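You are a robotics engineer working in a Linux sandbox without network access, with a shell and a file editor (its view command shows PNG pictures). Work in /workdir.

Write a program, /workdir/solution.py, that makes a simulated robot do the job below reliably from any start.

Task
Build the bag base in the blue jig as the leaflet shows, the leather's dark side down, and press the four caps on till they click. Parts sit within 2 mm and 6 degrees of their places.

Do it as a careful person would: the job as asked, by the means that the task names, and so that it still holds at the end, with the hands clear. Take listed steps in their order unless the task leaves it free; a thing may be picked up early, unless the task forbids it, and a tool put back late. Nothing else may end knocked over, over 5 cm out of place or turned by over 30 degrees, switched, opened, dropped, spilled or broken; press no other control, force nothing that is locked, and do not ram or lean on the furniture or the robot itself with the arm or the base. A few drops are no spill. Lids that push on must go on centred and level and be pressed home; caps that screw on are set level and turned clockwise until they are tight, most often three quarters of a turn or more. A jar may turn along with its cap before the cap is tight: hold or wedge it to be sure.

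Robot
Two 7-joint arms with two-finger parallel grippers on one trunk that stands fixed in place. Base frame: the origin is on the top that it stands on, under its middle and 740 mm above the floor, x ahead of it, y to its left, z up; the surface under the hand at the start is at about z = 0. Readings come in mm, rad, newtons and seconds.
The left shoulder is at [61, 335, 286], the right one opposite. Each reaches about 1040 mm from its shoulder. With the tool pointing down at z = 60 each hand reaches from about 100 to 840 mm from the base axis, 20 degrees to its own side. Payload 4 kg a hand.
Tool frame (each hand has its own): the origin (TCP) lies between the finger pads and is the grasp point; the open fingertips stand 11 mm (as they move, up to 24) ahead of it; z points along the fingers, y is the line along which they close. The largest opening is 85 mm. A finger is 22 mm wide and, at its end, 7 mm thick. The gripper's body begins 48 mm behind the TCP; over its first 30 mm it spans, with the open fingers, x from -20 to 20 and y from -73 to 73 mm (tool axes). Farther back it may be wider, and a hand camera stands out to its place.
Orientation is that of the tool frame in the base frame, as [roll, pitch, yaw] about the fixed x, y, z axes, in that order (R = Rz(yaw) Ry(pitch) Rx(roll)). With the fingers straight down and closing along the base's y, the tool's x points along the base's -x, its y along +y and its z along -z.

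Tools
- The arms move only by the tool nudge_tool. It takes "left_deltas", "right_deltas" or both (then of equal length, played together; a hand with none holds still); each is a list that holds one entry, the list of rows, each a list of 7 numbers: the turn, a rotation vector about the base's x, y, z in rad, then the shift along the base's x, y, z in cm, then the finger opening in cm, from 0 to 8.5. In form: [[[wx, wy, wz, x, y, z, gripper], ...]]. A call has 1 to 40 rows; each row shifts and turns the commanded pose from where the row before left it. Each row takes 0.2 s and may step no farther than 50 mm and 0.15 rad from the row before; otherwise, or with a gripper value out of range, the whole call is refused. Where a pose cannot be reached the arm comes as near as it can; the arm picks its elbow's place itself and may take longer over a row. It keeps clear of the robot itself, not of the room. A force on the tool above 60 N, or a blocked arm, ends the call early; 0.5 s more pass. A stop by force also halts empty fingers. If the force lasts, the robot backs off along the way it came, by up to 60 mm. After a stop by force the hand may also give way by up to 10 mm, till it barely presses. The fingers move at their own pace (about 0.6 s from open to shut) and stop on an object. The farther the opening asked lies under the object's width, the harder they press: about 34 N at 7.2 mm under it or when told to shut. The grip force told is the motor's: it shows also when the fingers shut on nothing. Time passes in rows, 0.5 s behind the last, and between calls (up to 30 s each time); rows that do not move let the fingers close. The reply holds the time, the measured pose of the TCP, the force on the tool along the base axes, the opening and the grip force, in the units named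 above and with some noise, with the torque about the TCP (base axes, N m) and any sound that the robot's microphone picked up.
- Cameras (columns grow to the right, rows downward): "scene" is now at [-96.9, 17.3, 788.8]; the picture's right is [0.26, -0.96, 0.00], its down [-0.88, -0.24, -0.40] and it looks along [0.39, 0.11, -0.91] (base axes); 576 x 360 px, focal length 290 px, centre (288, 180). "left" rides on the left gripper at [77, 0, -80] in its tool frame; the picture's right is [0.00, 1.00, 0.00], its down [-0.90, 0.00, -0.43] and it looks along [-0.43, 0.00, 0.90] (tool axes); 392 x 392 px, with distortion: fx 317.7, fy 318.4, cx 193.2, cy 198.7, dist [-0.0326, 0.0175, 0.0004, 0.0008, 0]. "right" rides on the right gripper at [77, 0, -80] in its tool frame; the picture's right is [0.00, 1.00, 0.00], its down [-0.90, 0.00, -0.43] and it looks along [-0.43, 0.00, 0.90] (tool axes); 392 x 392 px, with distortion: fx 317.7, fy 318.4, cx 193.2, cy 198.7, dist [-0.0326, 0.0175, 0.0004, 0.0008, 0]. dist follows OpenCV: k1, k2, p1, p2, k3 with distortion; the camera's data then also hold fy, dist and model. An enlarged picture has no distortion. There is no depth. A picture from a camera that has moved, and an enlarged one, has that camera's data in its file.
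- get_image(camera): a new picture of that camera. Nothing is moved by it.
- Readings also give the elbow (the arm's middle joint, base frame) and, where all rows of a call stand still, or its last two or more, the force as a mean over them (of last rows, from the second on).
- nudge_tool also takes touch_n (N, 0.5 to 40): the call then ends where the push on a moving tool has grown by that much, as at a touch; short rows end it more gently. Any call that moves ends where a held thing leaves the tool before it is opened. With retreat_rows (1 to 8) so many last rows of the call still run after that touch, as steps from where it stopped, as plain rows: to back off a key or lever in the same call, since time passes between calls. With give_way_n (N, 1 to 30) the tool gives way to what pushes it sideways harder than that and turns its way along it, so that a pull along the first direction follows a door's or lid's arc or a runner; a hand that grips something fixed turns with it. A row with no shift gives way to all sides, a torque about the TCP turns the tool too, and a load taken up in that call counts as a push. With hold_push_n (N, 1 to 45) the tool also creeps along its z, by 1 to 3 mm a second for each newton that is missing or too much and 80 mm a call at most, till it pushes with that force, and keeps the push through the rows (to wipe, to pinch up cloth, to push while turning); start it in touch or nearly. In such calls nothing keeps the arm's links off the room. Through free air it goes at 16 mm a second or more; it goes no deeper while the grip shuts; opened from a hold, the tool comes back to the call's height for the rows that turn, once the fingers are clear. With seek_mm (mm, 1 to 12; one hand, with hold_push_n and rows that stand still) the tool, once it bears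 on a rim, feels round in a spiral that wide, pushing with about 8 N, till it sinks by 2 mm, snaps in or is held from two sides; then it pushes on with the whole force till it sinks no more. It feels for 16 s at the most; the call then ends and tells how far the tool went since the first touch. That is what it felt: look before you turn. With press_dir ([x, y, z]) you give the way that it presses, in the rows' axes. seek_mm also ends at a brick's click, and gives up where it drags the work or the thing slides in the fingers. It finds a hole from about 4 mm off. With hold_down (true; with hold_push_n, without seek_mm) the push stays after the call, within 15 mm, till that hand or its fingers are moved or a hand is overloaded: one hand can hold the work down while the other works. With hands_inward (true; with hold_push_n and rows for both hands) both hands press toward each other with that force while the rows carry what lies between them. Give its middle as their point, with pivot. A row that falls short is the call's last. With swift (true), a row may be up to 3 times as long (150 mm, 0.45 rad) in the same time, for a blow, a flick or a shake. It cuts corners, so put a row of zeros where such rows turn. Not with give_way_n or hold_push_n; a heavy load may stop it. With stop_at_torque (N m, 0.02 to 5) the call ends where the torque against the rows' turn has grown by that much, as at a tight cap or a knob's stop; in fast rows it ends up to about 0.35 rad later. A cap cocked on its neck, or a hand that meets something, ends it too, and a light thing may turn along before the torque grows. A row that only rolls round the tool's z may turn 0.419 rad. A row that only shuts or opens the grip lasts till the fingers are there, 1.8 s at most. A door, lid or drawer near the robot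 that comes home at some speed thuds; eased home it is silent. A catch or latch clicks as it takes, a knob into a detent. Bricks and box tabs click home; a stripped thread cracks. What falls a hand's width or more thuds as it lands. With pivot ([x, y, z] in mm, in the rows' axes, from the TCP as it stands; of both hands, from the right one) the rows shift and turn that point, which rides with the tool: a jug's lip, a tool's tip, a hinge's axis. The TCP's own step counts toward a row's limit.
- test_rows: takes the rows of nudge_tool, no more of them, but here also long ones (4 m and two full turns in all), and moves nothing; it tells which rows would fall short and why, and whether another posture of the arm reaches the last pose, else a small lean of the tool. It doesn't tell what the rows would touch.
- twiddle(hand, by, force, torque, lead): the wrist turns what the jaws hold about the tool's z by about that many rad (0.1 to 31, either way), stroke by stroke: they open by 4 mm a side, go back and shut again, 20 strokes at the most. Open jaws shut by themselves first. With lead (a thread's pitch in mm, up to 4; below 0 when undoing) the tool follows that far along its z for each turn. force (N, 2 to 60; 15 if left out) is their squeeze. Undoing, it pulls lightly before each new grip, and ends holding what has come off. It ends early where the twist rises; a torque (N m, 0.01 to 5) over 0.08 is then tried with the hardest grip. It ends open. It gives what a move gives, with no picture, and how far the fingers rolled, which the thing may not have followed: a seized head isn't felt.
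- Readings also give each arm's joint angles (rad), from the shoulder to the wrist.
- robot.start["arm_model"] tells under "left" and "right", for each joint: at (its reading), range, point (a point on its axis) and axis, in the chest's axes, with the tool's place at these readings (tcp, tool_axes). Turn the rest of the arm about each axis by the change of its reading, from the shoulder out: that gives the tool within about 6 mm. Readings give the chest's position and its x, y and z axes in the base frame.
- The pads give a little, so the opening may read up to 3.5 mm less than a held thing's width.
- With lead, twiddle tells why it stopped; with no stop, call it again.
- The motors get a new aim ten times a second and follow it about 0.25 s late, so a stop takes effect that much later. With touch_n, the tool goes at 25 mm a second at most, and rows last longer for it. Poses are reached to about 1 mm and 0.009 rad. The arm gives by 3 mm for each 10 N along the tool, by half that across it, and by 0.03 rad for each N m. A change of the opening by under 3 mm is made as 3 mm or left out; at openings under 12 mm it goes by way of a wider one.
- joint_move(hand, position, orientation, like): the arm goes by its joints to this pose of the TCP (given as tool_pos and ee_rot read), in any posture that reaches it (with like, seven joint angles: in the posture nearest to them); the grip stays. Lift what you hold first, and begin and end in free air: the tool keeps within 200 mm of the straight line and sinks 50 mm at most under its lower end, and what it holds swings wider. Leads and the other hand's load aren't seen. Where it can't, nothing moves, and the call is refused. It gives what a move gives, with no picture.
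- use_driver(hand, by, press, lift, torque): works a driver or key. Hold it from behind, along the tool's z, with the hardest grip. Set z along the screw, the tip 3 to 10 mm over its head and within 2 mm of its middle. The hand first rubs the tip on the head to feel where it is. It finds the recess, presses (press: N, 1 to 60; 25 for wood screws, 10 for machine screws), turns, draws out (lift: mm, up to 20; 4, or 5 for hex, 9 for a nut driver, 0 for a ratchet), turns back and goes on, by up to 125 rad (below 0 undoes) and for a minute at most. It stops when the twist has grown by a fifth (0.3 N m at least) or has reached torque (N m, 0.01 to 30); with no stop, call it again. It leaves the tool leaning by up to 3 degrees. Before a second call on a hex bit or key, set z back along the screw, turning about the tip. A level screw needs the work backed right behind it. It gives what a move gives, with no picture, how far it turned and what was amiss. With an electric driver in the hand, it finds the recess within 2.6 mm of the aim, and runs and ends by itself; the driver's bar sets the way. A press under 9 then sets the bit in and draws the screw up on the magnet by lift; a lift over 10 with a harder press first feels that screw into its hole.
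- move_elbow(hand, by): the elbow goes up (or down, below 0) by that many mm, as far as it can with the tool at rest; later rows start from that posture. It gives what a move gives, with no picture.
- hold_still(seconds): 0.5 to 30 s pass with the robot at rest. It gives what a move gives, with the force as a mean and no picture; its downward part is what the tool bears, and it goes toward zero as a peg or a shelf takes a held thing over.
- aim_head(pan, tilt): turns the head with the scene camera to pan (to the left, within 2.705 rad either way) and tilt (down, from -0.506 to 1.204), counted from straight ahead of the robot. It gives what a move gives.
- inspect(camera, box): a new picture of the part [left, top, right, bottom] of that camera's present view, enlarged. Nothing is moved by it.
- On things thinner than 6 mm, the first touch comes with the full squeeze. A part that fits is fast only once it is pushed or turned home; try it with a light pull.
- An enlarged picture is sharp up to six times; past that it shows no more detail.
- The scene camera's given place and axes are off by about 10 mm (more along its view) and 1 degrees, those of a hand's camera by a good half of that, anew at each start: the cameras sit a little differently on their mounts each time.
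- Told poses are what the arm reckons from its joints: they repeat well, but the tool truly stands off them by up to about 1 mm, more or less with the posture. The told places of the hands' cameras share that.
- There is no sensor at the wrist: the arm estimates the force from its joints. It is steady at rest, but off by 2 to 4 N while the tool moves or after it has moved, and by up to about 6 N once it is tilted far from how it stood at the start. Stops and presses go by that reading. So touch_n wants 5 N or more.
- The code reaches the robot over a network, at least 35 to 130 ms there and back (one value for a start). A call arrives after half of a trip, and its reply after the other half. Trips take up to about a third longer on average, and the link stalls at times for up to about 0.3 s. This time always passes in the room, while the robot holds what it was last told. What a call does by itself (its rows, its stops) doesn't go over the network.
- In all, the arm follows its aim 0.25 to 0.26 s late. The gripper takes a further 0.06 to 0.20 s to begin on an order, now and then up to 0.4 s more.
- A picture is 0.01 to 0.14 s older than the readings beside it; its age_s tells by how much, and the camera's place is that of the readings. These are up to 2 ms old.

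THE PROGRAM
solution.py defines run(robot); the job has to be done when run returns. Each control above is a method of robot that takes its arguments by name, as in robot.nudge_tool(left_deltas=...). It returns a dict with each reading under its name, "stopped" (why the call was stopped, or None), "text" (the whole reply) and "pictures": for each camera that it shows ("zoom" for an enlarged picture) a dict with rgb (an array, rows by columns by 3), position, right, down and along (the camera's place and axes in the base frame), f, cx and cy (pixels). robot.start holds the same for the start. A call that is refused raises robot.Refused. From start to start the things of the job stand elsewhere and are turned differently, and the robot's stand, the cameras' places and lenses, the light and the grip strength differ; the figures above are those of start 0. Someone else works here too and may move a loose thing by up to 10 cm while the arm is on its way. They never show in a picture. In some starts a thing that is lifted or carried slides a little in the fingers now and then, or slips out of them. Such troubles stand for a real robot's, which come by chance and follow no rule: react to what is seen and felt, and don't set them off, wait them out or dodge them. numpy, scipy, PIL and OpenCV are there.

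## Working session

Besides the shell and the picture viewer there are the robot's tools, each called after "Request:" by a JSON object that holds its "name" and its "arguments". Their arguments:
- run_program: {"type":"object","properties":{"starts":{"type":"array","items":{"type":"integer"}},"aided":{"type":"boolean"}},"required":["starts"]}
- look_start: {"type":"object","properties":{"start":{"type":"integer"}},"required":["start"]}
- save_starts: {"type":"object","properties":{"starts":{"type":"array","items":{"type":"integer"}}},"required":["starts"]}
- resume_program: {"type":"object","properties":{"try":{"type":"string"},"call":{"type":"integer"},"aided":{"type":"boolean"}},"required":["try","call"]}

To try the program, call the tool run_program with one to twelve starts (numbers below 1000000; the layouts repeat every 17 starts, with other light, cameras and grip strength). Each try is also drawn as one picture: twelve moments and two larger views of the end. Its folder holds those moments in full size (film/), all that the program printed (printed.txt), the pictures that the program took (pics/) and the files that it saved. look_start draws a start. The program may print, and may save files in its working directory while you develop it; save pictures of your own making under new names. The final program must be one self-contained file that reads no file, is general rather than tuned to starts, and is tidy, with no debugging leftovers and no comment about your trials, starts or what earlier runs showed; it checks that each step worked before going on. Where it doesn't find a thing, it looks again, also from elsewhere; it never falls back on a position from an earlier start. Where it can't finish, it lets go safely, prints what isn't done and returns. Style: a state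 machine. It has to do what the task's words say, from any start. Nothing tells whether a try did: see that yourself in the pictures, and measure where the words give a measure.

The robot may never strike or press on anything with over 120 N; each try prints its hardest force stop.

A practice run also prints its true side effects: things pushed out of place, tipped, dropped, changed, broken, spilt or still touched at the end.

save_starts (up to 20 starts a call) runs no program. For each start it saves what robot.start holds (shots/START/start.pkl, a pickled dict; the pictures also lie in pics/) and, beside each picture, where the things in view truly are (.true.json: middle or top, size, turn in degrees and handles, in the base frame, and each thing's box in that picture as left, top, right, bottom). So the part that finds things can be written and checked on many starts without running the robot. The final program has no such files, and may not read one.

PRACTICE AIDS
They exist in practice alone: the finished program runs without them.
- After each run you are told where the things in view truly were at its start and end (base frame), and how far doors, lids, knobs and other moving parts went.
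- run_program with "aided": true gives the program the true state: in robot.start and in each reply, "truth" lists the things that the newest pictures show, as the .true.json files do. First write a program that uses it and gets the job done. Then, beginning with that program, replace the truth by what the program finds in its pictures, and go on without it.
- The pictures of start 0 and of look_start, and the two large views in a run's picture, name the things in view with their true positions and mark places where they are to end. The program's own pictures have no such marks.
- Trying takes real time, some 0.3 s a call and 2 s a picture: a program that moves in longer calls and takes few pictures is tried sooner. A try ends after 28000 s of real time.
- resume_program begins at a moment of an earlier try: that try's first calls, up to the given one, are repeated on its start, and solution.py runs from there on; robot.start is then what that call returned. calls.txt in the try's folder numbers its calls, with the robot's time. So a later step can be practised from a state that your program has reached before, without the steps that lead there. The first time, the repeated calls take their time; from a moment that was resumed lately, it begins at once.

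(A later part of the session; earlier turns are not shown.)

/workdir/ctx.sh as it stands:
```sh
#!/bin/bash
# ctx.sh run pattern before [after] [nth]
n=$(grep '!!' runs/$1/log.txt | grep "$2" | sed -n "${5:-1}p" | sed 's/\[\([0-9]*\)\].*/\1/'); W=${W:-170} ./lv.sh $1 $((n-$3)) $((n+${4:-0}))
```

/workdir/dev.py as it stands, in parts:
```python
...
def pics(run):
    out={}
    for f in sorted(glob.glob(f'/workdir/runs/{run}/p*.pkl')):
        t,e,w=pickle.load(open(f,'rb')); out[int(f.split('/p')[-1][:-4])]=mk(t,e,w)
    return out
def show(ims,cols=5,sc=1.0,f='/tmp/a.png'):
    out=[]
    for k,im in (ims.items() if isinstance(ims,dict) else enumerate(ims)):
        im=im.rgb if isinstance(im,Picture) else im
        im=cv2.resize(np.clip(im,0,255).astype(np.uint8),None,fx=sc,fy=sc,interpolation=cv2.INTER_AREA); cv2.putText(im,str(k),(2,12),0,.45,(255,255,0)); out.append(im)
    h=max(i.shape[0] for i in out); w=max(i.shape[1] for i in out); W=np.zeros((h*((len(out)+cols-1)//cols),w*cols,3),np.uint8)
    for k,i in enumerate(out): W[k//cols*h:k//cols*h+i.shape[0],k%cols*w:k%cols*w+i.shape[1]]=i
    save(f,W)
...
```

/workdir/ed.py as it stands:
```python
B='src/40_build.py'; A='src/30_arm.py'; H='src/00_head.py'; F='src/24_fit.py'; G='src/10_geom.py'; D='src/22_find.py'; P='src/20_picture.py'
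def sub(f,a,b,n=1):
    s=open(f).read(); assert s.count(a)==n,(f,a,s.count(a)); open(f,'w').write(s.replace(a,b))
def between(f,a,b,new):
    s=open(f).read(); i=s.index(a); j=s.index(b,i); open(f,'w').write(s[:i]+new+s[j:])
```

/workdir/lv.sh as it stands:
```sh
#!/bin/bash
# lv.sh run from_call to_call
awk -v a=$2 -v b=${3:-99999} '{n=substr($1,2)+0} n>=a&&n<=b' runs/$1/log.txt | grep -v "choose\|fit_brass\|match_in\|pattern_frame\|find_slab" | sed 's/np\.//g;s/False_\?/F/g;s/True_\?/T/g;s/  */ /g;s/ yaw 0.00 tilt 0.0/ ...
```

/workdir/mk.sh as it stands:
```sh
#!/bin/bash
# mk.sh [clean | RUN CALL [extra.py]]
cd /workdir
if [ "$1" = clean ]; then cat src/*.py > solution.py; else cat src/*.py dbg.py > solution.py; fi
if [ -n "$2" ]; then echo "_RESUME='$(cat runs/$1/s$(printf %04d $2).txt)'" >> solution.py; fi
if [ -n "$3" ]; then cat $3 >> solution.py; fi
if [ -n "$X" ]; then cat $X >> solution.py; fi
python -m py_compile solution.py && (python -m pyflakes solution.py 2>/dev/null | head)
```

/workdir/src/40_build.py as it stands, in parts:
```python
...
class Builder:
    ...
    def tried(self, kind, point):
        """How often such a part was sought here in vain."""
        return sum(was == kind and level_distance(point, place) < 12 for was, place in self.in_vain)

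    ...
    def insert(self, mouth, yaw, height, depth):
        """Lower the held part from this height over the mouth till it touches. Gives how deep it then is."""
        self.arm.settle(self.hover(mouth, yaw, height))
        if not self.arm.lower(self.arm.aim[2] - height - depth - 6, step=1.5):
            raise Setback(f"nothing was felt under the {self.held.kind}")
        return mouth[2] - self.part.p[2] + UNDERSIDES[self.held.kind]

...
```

```bash
cd /workdir; grep '!!' runs/043_start60/log.txt | cut -c1-90; n=$(grep '!!' runs/043_start60/log.txt | sed -n 3p | sed 's/\[\([0-9]*\)\].*/\1/'); W=200 ./lv.sh 043_start60 $((n-3)) 1271 | grep -v "settle\|locate\|  fit \|== seek \|== recover\|grip\|== survey\|best_supp" | head -90
```

```text
[327] !! Setback the left arm was stopped: stopped in row 5 (left hand): the held thing le
[629] !! Setback the right arm was stopped: stopped in row 1 (right hand): the held thing 
[671] !! Setback the right arm was stopped: stopped in row 5 (right hand): the held thing 
[710] !! Setback the fingers met something beside the cap
[842] !! Setback the fingers met something beside the cap
[876] !! Setback the cap could not be measured
[999] !! Setback no way to reach it
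[1040] !! Setback the cap could not be measured
[669] == set_down right 798.4 4 3 3 F([1.6 0. 2.51] yaw 0.00 tilt 17.1)
[671] STOP stopped in row 5 (right hand): the held thing left the tool; the commanded pose is now the measured one
[671] !! Setback the right arm was stopped: stopped in row 5 (right hand): the held thing left the tool; the commanded pose is now the measured one
[681] truth cap(287,-124,16 y-11 t85)
[689] {'leather': [], 'stiffener': [], 'lining': [], 'foot': [], 'cap': [[287.0, -126.0], [380.0, -289.0], [136.0, 345.0], [379.0, -397.0], [247.0, -434.0], [379.0, -373.0]]} 162
[689] == inspect right 812.6 4 3 3 
[694] == seek_small right 824.6 4 3 3 
[703] measure_cap -> F([ 287.19 -121.55 16.72] yaw 66.90 tilt 84.9)
[703] == grasp right 833.7 4 3 3 
[710] feel [ 285.89 -124.01 13.02] T [ 286.3 -124.6 17.19 -1.96 -0.4 -0. ] [-0.3, -0.3, 2.4] 23.9
[710] !! Setback the fingers met something beside the cap
[721] truth cap(234,28,48 y-67 t0) cap(286,-124,16 y-11 t85)
[729] {'leather': [], 'stiffener': [], 'lining': [], 'foot': [], 'cap': [[287.0, -126.0], [380.0, -288.0], [136.0, 345.0], [379.0, -397.0], [267.0, -434.0], [247.0, -434.0]]} 166
[729] == inspect right 865.6 4 3 3 
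[734] == sweep right 878.3 4 3 3 
[826] == seek_small right 1003.7 4 3 3 
[836] measure_cap -> F([ 287.27 -121.69 16.89] yaw 60.99 tilt 84.0)
[836] == grasp right 1017.5 4 3 3 
[842] feel [ 286.18 -123.94 13.74] T [ 285.69 -124.7 20.38 -1.77 -0.4 -0. ] [0.6, 0.7, 3.0] 24.3
[842] !! Setback the fingers met something beside the cap
[853] truth cap(204,28,47 y-64 t0)
[861] {'leather': [], 'stiffener': [], 'lining': [], 'foot': [], 'cap': [[287.0, -126.0], [380.0, -290.0], [136.0, 345.0], [379.0, -398.0], [267.0, -434.0], [246.0, -434.0]]} 163
[861] == inspect right 1045.0 4 3 3 
[866] == seek_small right 1057.8 4 3 3 
[876] measure_cap -> None
[876] !! Setback the cap could not be measured
[896] {'leather': [], 'stiffener': [], 'lining': [], 'foot': [], 'cap': [[287.0, -126.0], [136.0, 345.0], [380.0, -287.0], [379.0, -396.0], [267.0, -434.0], [247.0, -434.0]]} 167
[896] == inspect right 1089.4 4 3 3 
[901] == seek_small right 1102.1 4 3 3 
[999] !! Setback no way to reach it
[1016] {'leather': [], 'stiffener': [], 'lining': [], 'foot': [], 'cap': [[287.0, -126.0], [379.0, -397.0], [267.0, -434.0], [380.0, -289.0], [247.0, -434.0], [379.0, -372.0]]} 162
[1016] == inspect left 1132.6 4 3 3 
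[1023] == seek_small left 1147.4 4 3 3 
[1040] measure_cap -> None
[1040] !! Setback the cap could not be measured
[1060] {'leather': [], 'stiffener': [], 'lining': [], 'foot': [], 'cap': [[287.0, -126.0], [267.0, -434.0], [380.0, -288.0], [247.0, -434.0], [136.0, -370.0], [379.0, -372.0]]} 165
[1060] == inspect right 1197.9 4 3 3 
[1065] == sweep right 1210.5 4 3 3 
[1154] == seek_small right 1326.7 4 3 3 
[1164] measure_cap -> F([ 287.78 -121.79 17.76] yaw 60.70 tilt 84.9)
[1164] == shove right 1339.1 4 3 3 
[1167] feel [ 286.23 -153.47 16.4 ] F [ 285.51 -154.6 13.9 -1.57 0. 0. ] [-1.1, 0.3, 3.0] 0.0
[1168] feel [ 286.23 -123.47 16.4 ] F [ 285.84 -124.25 14.6 -1.57 0. 0. ] [-1.3, -0.8, 0.6] 0.0
[1178] truth cap(286,-107,17 y-33 t108)
[1186] {'leather': [], 'stiffener': [], 'lining': [], 'foot': [], 'cap': [[287.0, -106.0], [247.0, -434.0], [380.0, -289.0], [379.0, -371.0], [136.0, -370.0], [269.0, -434.0]]} 160
[1186] == inspect right 1369.8 4 3 3 
[1191] == seek_small right 1382.8 4 3 3 
[1200] measure_cap -> F([ 285.98 -104.73 15.81] yaw -75.15 tilt 108.5)
[1200] == grasp right 1392.6 4 3 3 
[1204] feel [ 285.92 -108.34 11.51] F [ 285.87 -108.71 13.24 -1.59 0. -0.25] [-2.1, 0.2, 6.7] 24.3
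[1206] == set_down right 1410.3 4 3 3 F([ 3.87 -0. -2.76] yaw 0.00 tilt 72.1)
[1213] feel [340. -40.47 -2.13] T [338.99 -41.23 19.78 -4.71 1.05 -0. ] [-3.0, -1.8, 3.0] 14.8
[1219] == seek_small right 1431.1 4 3 3 
[1223] truth cap(339,-33,13 y-110 t0)
[1226] measure_cap -> F([338.14 -33.55 16.6 ])
[1226] == grasp right 1437.0 4 3 3 
[1231] feel [338.73 -32.52 10.5 ] F [337.93 -33.38 10.5 -2.09 0. -0. ] [-1.0, -0.2, 3.1] 23.6
[1233] == fit_cap right 1449.9 4 3 3 F([ 0.02 0. -6.2 ] yaw 180.00 tilt 179.8)
[1237] truth cap(307,-119,73 y11 t0)
[1240] truth cap(235,-123,62 y11 t0)
[1245] feel [ 235.07 -121.17 36.87] T [ 235.16 -122.39 44.1 -0. 0.01 0. ] [-1.4, -0.8, 3.9] 14.8
[1245] insert [ 235.06 -122.51 47. ] 3.76 [ 0.02 0. -6.74] part [ 235.18 -122.39 50.84]
[1246] feel [ 235.07 -121.17 24.1 ] T [ 235.6 -122.09 42.3 -0. 0. 0. ] [-0.7, -1.3, 3.8] 14.8
[1249] == inspect right 1471.1 4 3 3 
[1253] truth lining(219,-47,40 y-90 t0) cap(235,-122,48 y17 t0)
[1253] == press right 1474.5 4 3 3 
[1259] feel [ 234.74 -122.08 48. ] T [ 235.05 -123.46 52. -0. -0. 0. ] [0.1, 0.1, 3.1] 0.0
[1260] HEARD heard: snap ["right joints allow a turn about the tool's z of", 'heard', 'stopped in row 15 (right hand)']
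[1260] feel [ 234.74 -122.08 26.4 ] T [ 235.75 -122.56 51.1 -0. -0. 0. ] [-0.1, -1.2, 4.5] 0.0
[1261] == inspect right 1486.4 4 3 4 
[1265] truth leather(219,-46,34 y-90 t0) stiffener(220,-46,37 y-90 t0) cap(235,-121,47 y17 t0)
[1265] == finish right 1490.1 4 3 4 
```

```bash
cd /workdir && grep -n "insert" runs/043_start53/log.txt | tail -9 | cut -c1-150; n=$(grep '!!' runs/043_start53/log.txt | sed -n 3p | sed 's/\[\([0-9]*\)\].*/\1/'); W=200 ./lv.sh 043_start53 $n 844 | grep  "truth\|measure_cap\|insert\|== grasp\|== fit\|== set\|best_s\|locate" | head -50
```

```text
250:[367]    insert [220.21   3.26  47.  ] 10.43 [73.71 -0.19 -9.44] part [220.13   3.13  39.57]
330:[491]    insert [219.8    2.97  47.  ] 4.34 [  0.07  -0.47 -11.75] part [219.58   3.16  45.66]
356:[533]    insert [204.16  78.22  47.  ] 3.31 [-0.32 -0.   -6.89] part [204.05  78.63  51.29]
393:[592]    insert [234.4   78.89  47.  ] 3.48 [ 0.34  0.   -6.13] part [234.37  79.23  51.12]
419:[628]    insert [205.58 -71.65  47.  ] 3.60 [ 0.2  0.  -6.4] part [205.64 -71.27  51.  ]
510:[778]    insert [235.69 -71.17  47.  ] -1.79 [ 0.71  0.   -7.49] part [236.19 -70.67  56.39]
518:[794]    insert [235.56 -71.13  47.  ] -1.61 [ 0.71  0.   -7.51] part [236.26 -70.56  56.21]
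526:[806]    insert [235.5  -71.21  47.  ] -1.60 [ 0.71  0.   -7.49] part [236.76 -71.13  56.2 ]
534:[818]    insert [235.5 -71.3  47. ] 2.21 [ 0.71  0.   -7.49] part [234.49 -70.88  52.39]
[680] truth cap(295,-78,13 y25 t180)
[702] measure_cap -> F([294.96 -77.54 12.86] yaw 180.00 tilt 180.0)
[702] == grasp right 820.2 4 3 3 
[713] == set_down right 834.2 4 3 3 F([1.42 0. 2.11] yaw 0.00 tilt 17.4)
[731] truth cap(319,0,17 y146 t108)
[734] measure_cap -> F([319.51 -3.16 15.07] yaw 90.05 tilt 108.0)
[734] == grasp right 865.3 4 3 3 
[741] == set_down right 881.1 4 3 3 F([ 3.69 0. -4.69] yaw 0.00 tilt 72.4)
[757] truth cap(339,8,13 y-115 t0)
[760] measure_cap -> F([339.05 7.66 16.6 ])
[760] == grasp right 902.9 4 3 3 
[767] == fit_cap right 912.4 4 3 3 F([ 0.7 -0. -5.9] yaw 180.00 tilt 179.9)
[771] locate -> (F([235.69 -71.17 47. ]), 1.00)
[774] truth cap(236,-72,62 y156 t0)
[774] best_supported -> (F([234.69 -71.87 66.79] yaw -0.02 tilt 0.1), 0.93)
[778] insert [235.69 -71.17 47. ] -1.79 [ 0.71 0. -7.49] part [236.19 -70.67 56.39]
[779] == fit_cap right 930.6 4 3 3 F([ 0.71 0. -7.49] yaw -180.00 tilt 179.9)
[783] locate -> (F([235.56 -71.13 47. ]), 1.00)
[786] truth cap(236,-72,60 y156 t0)
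[786] best_supported -> (F([234.89 -71.97 64.21] yaw 0.03 tilt 0.1), 0.90)
[794] insert [235.56 -71.13 47. ] -1.61 [ 0.71 0. -7.51] part [236.26 -70.56 56.21]
[795] == fit_cap right 945.7 4 3 3 F([ 0.71 0. -7.51] yaw 180.00 tilt 179.9)
[799] locate -> (F([235.5 -71.21 47. ]), 1.00)
[802] truth cap(237,-72,60 y156 t2)
[802] best_supported -> (F([235.76 -72.26 64.7 ] yaw 0.09 tilt 0.2), 0.59)
[806] insert [235.5 -71.21 47. ] -1.60 [ 0.71 0. -7.49] part [236.76 -71.13 56.2 ]
[807] == fit_cap right 956.9 4 3 3 F([ 0.71 0. -7.49] yaw -180.00 tilt 179.9)
[811] locate -> (F([235.5 -71.3 47. ]), 1.00)
[814] truth cap(234,-72,60 y156 t2)
[814] best_supported -> (F([233.36 -72.03 64.69] yaw -0.02 tilt 0.1), 0.56)
[818] insert [235.5 -71.3 47. ] 2.21 [ 0.71 0. -7.49] part [234.49 -70.88 52.39]
[826] truth cap(235,-71,48 y158 t0)
[830] locate_circle -> (F([235.35 -70.88 51. ]), 0.92)
[838] truth cap(206,-71,47 y-89 t0) cap(205,79,47 y-66 t0) cap(236,-71,47 y158 t0)
```

```bash
cd /workdir && W=200 ./lv.sh 043_start60 703 711; python - <<'E'
from dev import *
p=pics('043_start60')
ims={k:p[k] for k in p if 694<=k<=703 or 830<=k<=836 or 1158<=k<=1164}
print(list(ims))
show(ims,4,0.8)
E
```

```text
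[703] measure_cap -> F([ 287.19 -121.55 16.72] yaw 66.90 tilt 84.9)
[703] == grasp right 833.7 4 3 3 
[709] settle 3 [ 285.73 -125.04 36.06 -1.97 -0.4 0. ] [ 0.44 0.25 0.22 1.03 1. -1.59]
[710] feel [ 285.89 -124.01 13.02] T [ 286.3 -124.6 17.19 -1.96 -0.4 -0. ] [-0.3, -0.3, 2.4] 23.9
[710] !! Setback the fingers met something beside the cap
[710] == recover right 851.4 4 3 3 
[694, 700, 703, 832, 836, 1160, 1164]
```

View /tmp/a.png

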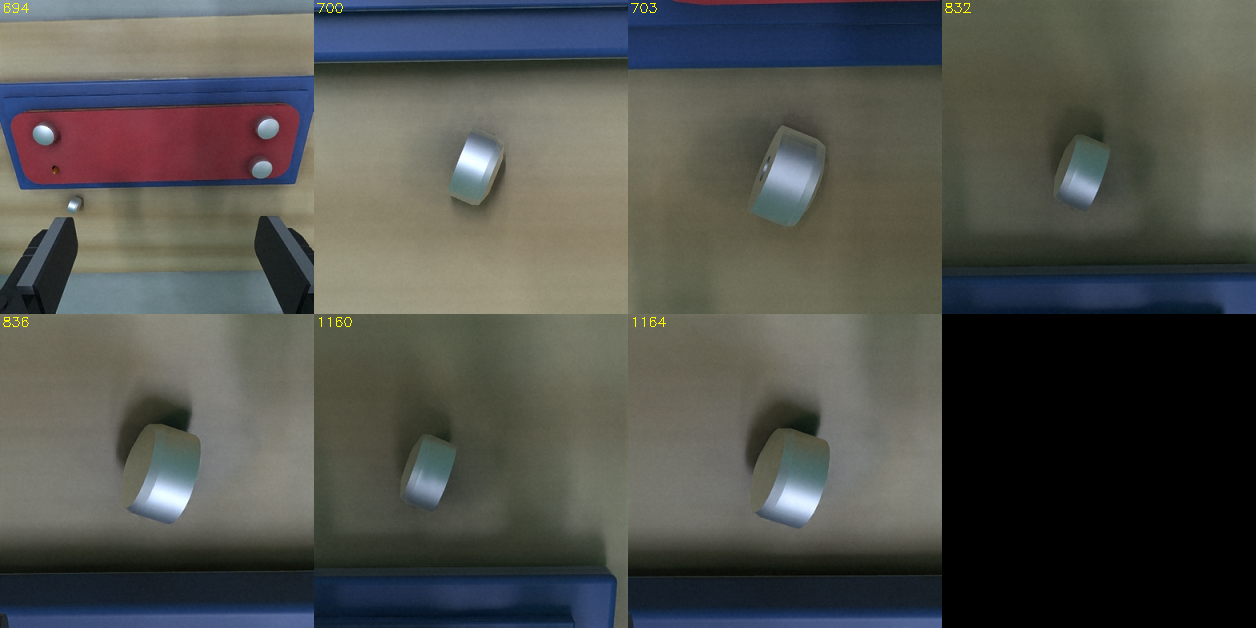

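```bash
cd /workdir && python - <<'E'
from ed import *
between(B,'''        self.sightings[kind] = sorted(strays +''','''    # -- states: fetching''','''        for stray in strays[::-1]:
            doubtful = kind == "cap" and self.tried(kind, stray.p) > 2
            self.sightings[kind].insert(len(self.sightings[kind]) * doubtful, stray)

''')
E
for r in runs/04[13]_* runs/031_*; do awk '/ == /{s=$3} /!!.*held thing left/{print s}' $r/log.txt; done | sort | uniq -c; X=h_drop.py ./mk.sh
```

```text
      9 fit_cap
     12 fit_foot
      5 fit_panel
      1 grasp
      3 set_down
```

Request:
{"name": "run_program", "arguments": {"starts": [18,21,23,25,27,62,63,64], "aided": true}}

```text
start 18: the program ran to its end; ended at 944 s after 782 calls; force stops 0; side effects: none; picture: runs/044_start18/film.png
truly, at the start (base frame, mm): brown leather panel middle [348.0, 223.0, 23.0], turned -90.0 degrees; grey stiffener panel middle [172.0, 223.0, 23.0], turned -90.0 degrees; red lining panel middle [260.0, 223.0, 23.0], turned -90.0 degrees; brass bag foot middle [408.0, -203.0, 7.0], turned -91.0 degrees; thread spool middle [635.0, -407.0, 32.0], turned -90.0 degrees; bag base leaflet middle [526.0, 239.0, 133.0], turned -93.0 degrees; thread spool middle [650.0, -487.0, 32.0], turned -90.0 degrees; thread spool middle [640.0, -567.0, 32.0], turned -90.0 degrees; bag base board middle [260.0, -47.0, 11.0], turned -90.0 degrees
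truly, at the end (base frame, mm): brown leather panel middle [220.0, -47.0, 34.0], turned -90.0 degrees; grey stiffener panel middle [219.0, 126.0, 37.0], turned -90.0 degrees; red lining panel middle [260.0, 223.0, 23.0], turned -90.0 degrees; brass bag foot middle [235.0, -122.0, 35.0], turned -33.0 degrees; brass bag foot middle [205.0, -122.0, 35.0], turned 128.0 degrees; silver rivet cap middle [290.0, -237.0, 19.0], turned -90.0 degrees; silver rivet cap middle [290.0, -287.0, 19.0], turned -90.0 degrees; silver rivet cap middle [290.0, -337.0, 19.0], turned -90.0 degrees; silver rivet cap middle [290.0, -387.0, 19.0], turned -90.0 degrees; bag base leaflet middle [526.0, 239.0, 133.0], turned -93.0 degrees
Setback: forced drop
Setback: forced drop
Setback: forced drop
Setback: forced drop
Setback: the stiffener is not where it was seen
Setback: the stiffener is not where it was seen
Setback: the stiffener is not where it was seen
Setback: the stiffener is not where it was seen
Setback: the stiffener is not where it was seen
Setback: the stiffener is not where it was seen
Setback: the stiffener is not where it was seen
Setback: the stiffener is not where it was seen
Setback: the stiffener is not where it was seen
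Setback: the stiffener is not where it was seen
Not done: 0 feet, 2 panels and 4 caps are still to be fitted.

start 21: the program crashed; ended at 2504 s after 2000 calls; force stops 0; side effects: none; picture: runs/044_start21/film.png
truly, at the start (base frame, mm): brown leather panel middle [348.0, 323.0, 23.0], turned -90.0 degrees; grey stiffener panel middle [172.0, 323.0, 23.0], turned -90.0 degrees; red lining panel middle [260.0, 323.0, 23.0], turned -90.0 degrees; bag base leaflet middle [501.0, 340.0, 133.0], turned -90.0 degrees; thread spool middle [635.0, -307.0, 32.0], turned -90.0 degrees; bag base board middle [260.0, 53.0, 11.0], turned -90.0 degrees; blue base jig middle [220.0, 53.0, 19.0], turned -90.0 degrees; thread spool middle [650.0, -387.0, 32.0], turned -90.0 degrees; thread spool middle [640.0, -467.0, 32.0], turned -90.0 degrees
truly, at the end (base frame, mm): brown leather panel middle [220.0, 52.0, 34.0], turned -90.0 degrees; grey stiffener panel middle [220.0, 52.0, 37.0], turned -90.0 degrees; red lining panel middle [260.0, 324.0, 23.0], turned -89.0 degrees; brass bag foot middle [205.0, -22.0, 35.0], turned -41.0 degrees; brass bag foot middle [235.0, 128.0, 35.0], turned 118.0 degrees; brass bag foot middle [205.0, 128.0, 35.0], turned -65.0 degrees; brass bag foot middle [235.0, -22.0, 35.0], turned 41.0 degrees; silver rivet cap middle [290.0, -137.0, 19.0], turned -90.0 degrees; silver rivet cap middle [290.0, -187.0, 19.0], turned -90.0 degrees; silver rivet cap middle [290.0, -237.0, 19.0], turned -90.0 degrees; silver rivet cap middle [290.0, -287.0, 19.0], turned -90.0 degrees; blue base jig middle [220.0, 53.0, 19.0], turned -90.0 degrees; bag base board middle [260.0, 53.0, 11.0], turned -90.0 degrees; bag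 base leaflet middle [501.0, 340.0, 133.0], turned -90.0 degrees

Setback: the fingers missed the foot
Setback: the foot could not be measured
Setback: the foot could not be measured
Setback: no foot is in sight
Setback: the foot could not be measured
Setback: the foot could not be measured
Setback: the foot could not be measured
Setback: no foot is in sight
Setback: forced drop
Setback: forced drop
Setback: forced drop
Traceback (most recent call last):
  File "solution.py", line 1898, in run
    if not _RESUME: return _run(robot)
                           ~~~~^^^^^^^
  File "solution.py", line 1781, in run
    Builder(robot).run()
    ~~~~~~~~~~~~~~~~~~^^
  File "solution.py", line 1019, in run
    state = state()
  File "solution.py", line 1864, in g
    try: r=f(self,*a)
           ~^^^^^^^^^
  File "solution.py", line 1386, in sweep
    view, = self.choose([(0.0, arm, [view]) for arm, view in ways if view[0] < 350])
            ~~~~~~~~~~~^^^^^^^^^^^^^^^^^^^^^^^^^^^^^^^^^^^^^^^^^^^^^^^^^^^^^^^^^^^^^
  File "solution.py", line 1809, in g
    n=_N[0]; r=f(self,*a,**k); _P('  ',name,*after(self,a,r,_N[0]-n)); return r
               ~^^^^^^^^^^^^^
  File "solution.py", line 1117, in choose
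    self.use(arm)
    ~~~~~~~~^^^^^
  File "solution.py", line 1100, in use
    other.park()
    ~~~~~~~~~~^^
  File "solution.py", line 937, in park
    self.travel(gate, home, step=45.0)
    ~~~~~~~~~~~^^^^^^^^^^^^^^^^^^^^^^^
  File "solution.py", line 1918, in _travel
    return _tr(self,target,*beyond,step=step)
  File "solution.py", line 918, in travel
    self.move(*np.array(poses[1:])[legs == leg], step=step + 1, slack=20.0)
    ~~~~~~~~~^^^^^^^^^^^^^^^^^^^^^^^^^^^^^^^^^^^^^^^^^^^^^^^^^^^^^^^^^^^^^^
  File "solution.py", line 1819, in _mv
    try: return _move(self,*path,**k)
                ~~~~~^^^^^^^^^^^^^^^^
  File "solution.py", line 837, in move
    stopped = self.play(self.rows(way, step))
  File "solution.py", line 828, in play
    self.reply = self.robot.nudge_tool(**{f"{self.name}_deltas": [rows[first:first + 40]]}, **options)
                 ~~~~~~~~~~~~~~~~~~~~~^^^^^^^^^^^^^^^^^^^^^^^^^^^^^^^^^^^^^^^^^^^^^^^^^^^^^^^^^^^^^^^^
  File "solution.py", line 1878, in g
    if _CALLS[0]>_LIMIT: raise SystemError('call limit')
                         ^^^^^^^^^^^^^^^^^^^^^^^^^^^^^^^
SystemError: call limit

start 23: the program ran to its end; ended at 1297 s after 1068 calls; force stops 0; side effects: none; picture: runs/044_start23/film.png
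truly, at the start (base frame, mm): brown leather panel middle [348.0, 323.0, 23.0], turned -90.0 degrees; grey stiffener panel middle [172.0, 323.0, 23.0], turned -90.0 degrees; red lining panel middle [260.0, 323.0, 23.0], turned -90.0 degrees; brass bag foot middle [383.0, -270.0, 21.0], turned 147.0 degrees; silver rivet cap middle [290.0, -137.0, 19.0], turned -90.0 degrees; silver rivet cap middle [290.0, -187.0, 19.0], turned -90.0 degrees; silver rivet cap middle [290.0, -237.0, 19.0], turned -90.0 degrees; silver rivet cap middle [290.0, -287.0, 19.0], turned -90.0 degrees; bag base board middle [260.0, 53.0, 11.0], turned -90.0 degrees; thread spool middle [635.0, -307.0, 32.0], turned -90.0 degrees; blue base jig middle [220.0, 53.0, 19.0], turned -90.0 degrees; thread spool middle [650.0, -387.0, 32.0], turned -90.0 degrees; bag base leaflet middle [555.0, 417.0, 133.0], turned -97.0 degrees; thread spool middle [640.0, -467.0, 32.0], turned -90.0 degrees
truly, at the end (base frame, mm): brown leather panel middle [220.0, 54.0, 34.0], turned -90.0 degrees; grey stiffener panel middle [220.0, 54.0, 37.0], turned -90.0 degrees; red lining panel middle [220.0, 53.0, 40.0], turned -90.0 degrees; silver rivet cap middle [206.0, 129.0, 47.0], turned -89.0 degrees; silver rivet cap middle [235.0, -22.0, 47.0], turned -90.0 degrees; silver rivet cap middle [205.0, -22.0, 47.0], turned 68.0 degrees; silver rivet cap middle [235.0, 128.0, 47.0], turned -67.0 degrees; bag base leaflet middle [555.0, 417.0, 133.0], turned -97.0 degrees
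Setback: forced drop
Setback: forced drop
Setback: forced drop
Setback: forced drop
Setback: forced drop
Setback: forced drop
Setback: forced drop
The bag base is built, and its four caps are pressed home.

start 25: the program ran to its end; ended at 1201 s after 978 calls; force stops 0; side effects: none; picture: runs/044_start25/film.png
truly, at the start (base frame, mm): brown leather panel middle [348.0, 223.0, 23.0], turned -90.0 degrees; grey stiffener panel middle [172.0, 223.0, 23.0], turned -90.0 degrees; red lining panel middle [260.0, 223.0, 23.0], turned -90.0 degrees; brass bag foot middle [345.0, -199.0, 21.0], turned -140.0 degrees; thread spool middle [635.0, -407.0, 32.0], turned -90.0 degrees; thread spool middle [650.0, -487.0, 32.0], turned -90.0 degrees; bag base leaflet middle [503.0, 305.0, 133.0], turned -91.0 degrees; thread spool middle [640.0, -567.0, 32.0], turned -90.0 degrees; bag base board middle [260.0, -47.0, 11.0], turned -90.0 degrees; blue base jig middle [220.0, -47.0, 19.0], turned -90.0 degrees
truly, at the end (base frame, mm): brown leather panel middle [221.0, -46.0, 34.0], turned -90.0 degrees; grey stiffener panel middle [220.0, -46.0, 37.0], turned -90.0 degrees; red lining panel middle [221.0, -46.0, 40.0], turned -90.0 degrees; brass bag foot middle [205.0, 29.0, 35.0], turned -140.0 degrees; silver rivet cap middle [205.0, 29.0, 47.0], turned -64.0 degrees; silver rivet cap middle [236.0, -121.0, 47.0], turned -121.0 degrees; silver rivet cap middle [235.0, 29.0, 47.0], turned -30.0 degrees; silver rivet cap middle [206.0, -121.0, 47.0], turned -28.0 degrees; bag base leaflet middle [503.0, 305.0, 133.0], turned -91.0 degrees
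Setback: forced drop
Setback: forced drop
Setback: the left arm fell short
Setback: forced drop
Setback: forced drop
Setback: forced drop
Setback: forced drop
Setback: forced drop
The bag base is built, and its four caps are pressed home.

start 27: the program ran to its end; ended at 1183 s after 975 calls; force stops 0; side effects: none; picture: runs/044_start27/film.png
truly, at the start (base frame, mm): brown leather panel middle [348.0, 323.0, 23.0], turned -90.0 degrees; grey stiffener panel middle [172.0, 323.0, 23.0], turned -90.0 degrees; red lining panel middle [260.0, 323.0, 23.0], turned -90.0 degrees; thread spool middle [635.0, -307.0, 32.0], turned -90.0 degrees; thread spool middle [650.0, -387.0, 32.0], turned -90.0 degrees; bag base leaflet middle [535.0, 404.0, 133.0], turned -93.0 degrees; thread spool middle [640.0, -467.0, 32.0], turned -90.0 degrees; bag base board middle [260.0, 53.0, 11.0], turned -90.0 degrees; blue base jig middle [220.0, 53.0, 19.0], turned -90.0 degrees
truly, at the end (base frame, mm): brown leather panel middle [220.0, 52.0, 34.0], turned -90.0 degrees; grey stiffener panel middle [219.0, 52.0, 37.0], turned -90.0 degrees; red lining panel middle [220.0, 52.0, 40.0], turned -90.0 degrees; silver rivet cap middle [235.0, 127.0, 47.0], turned -90.0 degrees; silver rivet cap middle [205.0, 128.0, 47.0], turned -90.0 degrees; silver rivet cap middle [205.0, -22.0, 47.0], turned -64.0 degrees; silver rivet cap middle [235.0, -22.0, 47.0], turned -23.0 degrees; bag base leaflet middle [535.0, 404.0, 133.0], turned -93.0 degrees
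Setback: forced drop
Setback: forced drop
Setback: forced drop
Setback: forced drop
Setback: forced drop
Setback: forced drop
Setback: the cap is not where it was seen
Setback: forced drop
The bag base is built, and its four caps are pressed home.

start 62: the program ran to its end; ended at 1136 s after 913 calls; force stops 0; side effects: none; picture: runs/044_start62/film.png
truly, at the start (base frame, mm): brown leather panel middle [348.0, 223.0, 23.0], turned -90.0 degrees; grey stiffener panel middle [172.0, 223.0, 23.0], turned -90.0 degrees; red lining panel middle [260.0, 223.0, 23.0], turned -90.0 degrees; thread spool middle [650.0, -487.0, 32.0], turned -90.0 degrees; thread spool middle [635.0, -407.0, 32.0], turned -90.0 degrees; thread spool middle [640.0, -567.0, 32.0], turned -90.0 degrees; bag base leaflet middle [548.0, 323.0, 133.0], turned -92.0 degrees; bag base board middle [260.0, -47.0, 11.0], turned -90.0 degrees; blue base jig middle [220.0, -47.0, 19.0], turned -90.0 degrees
truly, at the end (base frame, mm): brown leather panel middle [220.0, -47.0, 34.0], turned -90.0 degrees; grey stiffener panel middle [220.0, -47.0, 37.0], turned -90.0 degrees; red lining panel middle [219.0, -46.0, 40.0], turned -90.0 degrees; silver rivet cap middle [236.0, -122.0, 47.0], turned -75.0 degrees; silver rivet cap middle [204.0, 28.0, 47.0], turned -60.0 degrees; silver rivet cap middle [235.0, 28.0, 47.0], turned -28.0 degrees; silver rivet cap middle [205.0, -122.0, 47.0], turned -29.0 degrees; bag base leaflet middle [548.0, 323.0, 133.0], turned -92.0 degrees
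Setback: forced drop
Setback: forced drop
Setback: forced drop
Setback: forced drop
Setback: forced drop
Setback: forced drop
Setback: forced drop
The bag base is built, and its four caps are pressed home.

start 63: the program ran to its end; ended at 1799 s after 1437 calls; force stops 0; side effects: none; picture: runs/044_start63/film.png
truly, at the start (base frame, mm): brown leather panel middle [348.0, 273.0, 23.0], turned -90.0 degrees; grey stiffener panel middle [172.0, 273.0, 23.0], turned -90.0 degrees; red lining panel middle [260.0, 273.0, 23.0], turned -90.0 degrees; bag base board middle [260.0, 3.0, 11.0], turned -90.0 degrees; blue base jig middle [220.0, 3.0, 19.0], turned -90.0 degrees; thread spool middle [650.0, -437.0, 32.0], turned -90.0 degrees; thread spool middle [635.0, -357.0, 32.0], turned -90.0 degrees; thread spool middle [640.0, -517.0, 32.0], turned -90.0 degrees; bag base leaflet middle [576.0, 358.0, 133.0], turned -89.0 degrees
truly, at the end (base frame, mm): brown leather panel middle [220.0, 3.0, 34.0], turned -90.0 degrees; grey stiffener panel middle [221.0, 3.0, 37.0], turned -90.0 degrees; red lining panel middle [220.0, 3.0, 40.0], turned -90.0 degrees; silver rivet cap middle [205.0, 78.0, 47.0], turned -90.0 degrees; silver rivet cap middle [204.0, -71.0, 48.0], turned 67.0 degrees; silver rivet cap middle [235.0, 78.0, 47.0], turned -64.0 degrees; silver rivet cap middle [235.0, -72.0, 47.0], turned 22.0 degrees; bag base leaflet middle [576.0, 358.0, 133.0], turned -89.0 degrees
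Setback: forced drop
Setback: the left arm was stopped: stopped in row 4 (left hand): the held thing left the tool; the commanded pose is now the measured one
Setback: the fingers missed the foot
Setback: forced drop
Setback: the right arm was stopped: stopped in row 5 (right hand): the held thing left the tool; the commanded pose is now the measured one
Setback: the fingers missed the foot
Setback: no way to reach it
Setback: forced drop
Setback: forced drop
Setback: forced drop
Setback: forced drop
Setback: forced drop
The cap did not go in.
The bag base is built, and its four caps are pressed home.

start 64: the program ran to its end; ended at 1248 s after 1083 calls; force stops 0; side effects: none; picture: runs/044_start64/film.png
truly, at the start (base frame, mm): brown leather panel middle [348.0, 323.0, 23.0], turned -90.0 degrees; grey stiffener panel middle [172.0, 323.0, 23.0], turned -90.0 degrees; red lining panel middle [260.0, 323.0, 23.0], turned -90.0 degrees; brass bag foot middle [143.0, -152.0, 21.0], turned -117.0 degrees; brass bag foot middle [168.0, -233.0, 21.0], turned 121.0 degrees; brass bag foot middle [394.0, -232.0, 12.0], turned -123.0 degrees; thread spool middle [635.0, -307.0, 32.0], turned -90.0 degrees; thread spool middle [650.0, -387.0, 32.0], turned -90.0 degrees; bag base board middle [260.0, 53.0, 11.0], turned -90.0 degrees; thread spool middle [640.0, -467.0, 32.0], turned -90.0 degrees; blue base jig middle [220.0, 53.0, 19.0], turned -90.0 degrees; bag base leaflet middle [521.0, 367.0, 133.0], turned -93.0 degrees
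truly, at the end (base frame, mm): brown leather panel middle [220.0, 52.0, 34.0], turned -90.0 degrees; grey stiffener panel middle [220.0, 52.0, 37.0], turned -90.0 degrees; red lining panel middle [220.0, 52.0, 40.0], turned -90.0 degrees; silver rivet cap middle [236.0, 128.0, 47.0], turned -90.0 degrees; silver rivet cap middle [205.0, 128.0, 47.0], turned -89.0 degrees; silver rivet cap middle [235.0, -22.0, 47.0], turned -108.0 degrees; silver rivet cap middle [205.0, -22.0, 47.0], turned 158.0 degrees; bag base leaflet middle [521.0, 367.0, 133.0], turned -93.0 degrees
Setback: forced drop
Setback: forced drop
Setback: forced drop
Setback: the left arm was stopped: stopped in row 1 (left hand): the held thing left the tool; the commanded pose is now the measured one
Setback: the left arm was stopped: stopped in row 4 (left hand): the held thing left the tool; the commanded pose is now the measured one
Setback: forced drop
Setback: forced drop
Setback: forced drop
Setback: forced drop
The bag base is built, and its four caps are pressed home.
```

```bash
cd /workdir; ./ctx.sh 044_start18 "not where" 30 40 | grep -v "settle"; n=$(grep '!!' runs/044_start18/log.txt | grep "not where" | head -1 | sed 's/\[\([0-9]*\)\].*/\1/'); grep find_slab runs/044_start18/log.txt | awk -v n=$n '{k=substr($1,2)+0} k>=n-12&&k<=n+32' | cut -c1-130; grep '!!\|DROP' runs/044_start21/log.txt | cut -c1-100
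```

```text
[495] grip (64.0,) 64.4 0.0
[495] !! Setback forced drop
[495] == recover right 599.5 4 1 0 F([73.17 -0. -9.86] yaw 180.00 tilt 179.9)
[497] grip (74.4,) 74.4 0.1
[498] == survey right 602.9 4 1 0 
[506] truth stiffener(219,126,37 y-90 t7)
[514] {'leather': [], 'stiffener': [[226.0, 130.0]], 'lining': [[262.0, 228.0]], 'foot': [], 'cap': [[292.0, -241.0], [292.0, -293.0], [294.0, -345.0], [294.0, -395.0], [
[514] == inspect right 610.7 4 1 0 
[519] locate xyw -> (F([218.42 -45.66 39. ] yaw 90.06 tilt 0.0), 0.62)
[519] fit xyzvw -> (F([219.73 -46.75 36.65] yaw 90.01 tilt 0.1), 0.72)
[519] == seek_panel right 623.9 4 1 0 
[524] !! Setback the stiffener is not where it was seen
[524] == recover right 630.9 4 1 0 
[526] grip (85.0,) 85.2 0.1
[526] == survey right 633.3 4 1 0 
[542] {'leather': [], 'stiffener': [[226.0, 130.0]], 'lining': [[262.0, 228.0]], 'foot': [], 'cap': [[292.0, -241.0], [292.0, -292.0], [294.0, -345.0], [294.0, -395.0], [
[542] == inspect right 641.6 4 1 0 
[547] locate xyw -> (F([218.24 -45.7 39. ] yaw 90.05 tilt 0.0), 0.61)
[547] fit xyzvw -> (F([219.48 -46.86 36.71] yaw 90.05 tilt 0.0), 0.73)
[547] == seek_panel right 655.4 4 1 0 
[552] !! Setback the stiffener is not where it was seen
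[552] == recover right 663.8 4 1 0 
[554] grip (85.0,) 85.2 0.0
[554] == survey right 666.2 4 1 0 
[514]     find_slab jig -> F([220. -48.  24.] yaw 90.07 tilt 0.0)
[514]     find_slab stiffener -> F([226. 130.  24.] yaw 93.28 tilt 0.0)
[514]     find_slab lining -> F([262. 228.  24.] yaw 90.87 tilt 0.0)
[519]     find_slab jig -> F([220. -48.  24.] yaw 90.07 tilt 0.0)
[519]     find_slab stiffener -> None
[524]     find_slab stiffener -> None
[542]     find_slab jig -> F([220. -48.  24.] yaw 90.07 tilt 0.0)
[542]     find_slab stiffener -> F([226. 130.  24.] yaw 93.28 tilt 0.0)
[542]     find_slab lining -> F([262. 228.  24.] yaw 90.87 tilt 0.0)
[547]     find_slab jig -> F([220. -46.  24.] yaw 90.07 tilt 0.0)
[547]     find_slab stiffener -> None
[552]     find_slab stiffener -> None
[118] DROP 22 63 [ 226.73 -175.31   70.      2.19    0.     -0.  ]
[120] !! Setback forced drop
[164] DROP 30 46 [252.9   21.47  70.     0.    -0.    -0.  ]
[166] !! Setback forced drop
[198] !! Setback the foot could not be measured
[230] !! Setback the foot could not be measured
[341] !! Setback the right arm was stopped: stopped in row 12 (right hand): the held thing left the 
[406] !! Setback the foot could not be measured
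[469] !! Setback the foot could not be measured
[503] !! Setback the foot could not be measured
[535] !! Setback the foot could not be measured
[643] !! Setback the foot could not be measured
[677] !! Setback the foot could not be measured
[709] !! Setback the foot could not be measured
[741] !! Setback the foot could not be measured
[969] !! Setback the fingers missed the foot
[1002] !! Setback the foot could not be measured
[1035] !! Setback the foot could not be measured
[1127] !! Setback no foot is in sight
[1161] !! Setback the foot could not be measured
[1193] !! Setback the foot could not be measured
[1226] !! Setback the foot could not be measured
[1340] !! Setback no foot is in sight
[1472] DROP 35 50 [220.5  162.99  56.57   1.57   0.    -0.  ]
[1474] !! Setback forced drop
[1619] DROP 13 46 [187.54 223.04  58.42  -1.57   0.2    0.  ]
[1621] !! Setback forced drop
[1715] DROP 27 46 [219.16 195.42  57.44  -1.57  -0.01   0.  ]
[1717] !! Setback forced drop
[2000] !! SystemError call limit
```

```bash
cd /workdir && W=170 ./lv.sh 044_start21 166 232 | grep "truth\|measure\|== seek_s"; W=170 ./lv.sh 044_start21 232 1400 | grep "measure_foot\|truth" | cut -c1-100 | head -50; python - <<'E'
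from dev import *
p=pics('044_start18'); ims={f'18_{k}':p[k] for k in (519,524)}
p=pics('044_start21')
ims.update({k:p[k] for k in p if 185<=k<=198 or 400<=k<=406 or 462<=k<=469 or 996<=k<=1002})
print(list(ims))
show(ims,4,0.8)
E
```

```text
[176] truth foot(254,22,40 y-163 t0)
[189] == seek_small left 218.9 0 0 0 
[198] measure_foot -> None
[198] !! Setback the foot could not be measured
[221] == seek_small left 259.5 0 0 0 
[230] measure_foot -> None
[230] !! Setback the foot could not be measured
[331] measure_foot -> F([182.71 -95.79 18. ])
[351] truth foot(200,-53,40 y-42 t0)
[373] measure_foot -> F([199.89 -52.97 37. ])
[399] truth foot(205,128,35 y-65 t0)
[406] measure_foot -> None
[439] measure_foot -> F([ 222.92 -113.85 18. ])
[462] truth foot(235,128,35 y118 t0)
[469] measure_foot -> None
[503] measure_foot -> None
[535] measure_foot -> None
[643] measure_foot -> None
[677] measure_foot -> None
[709] measure_foot -> None
[741] measure_foot -> None
[848] measure_foot -> F([ 86.18 -48.18 9. ])
[880] truth foot(204,-22,35 y-41 t0)
[962] measure_foot -> F([339.54 28.86 144.39] yaw -8.67 tilt 87.7)
[1002] measure_foot -> None
[1035] measure_foot -> None
[1161] measure_foot -> None
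[1193] measure_foot -> None
[1226] measure_foot -> None
[1375] measure_foot -> F([254.43 22.2 37. ])
[1389] truth foot(254,3,40 y-169 t0)
['18_519', '18_524', 189, 194, 198, 403, 406, 462, 466, 469, 999, 1002]
```

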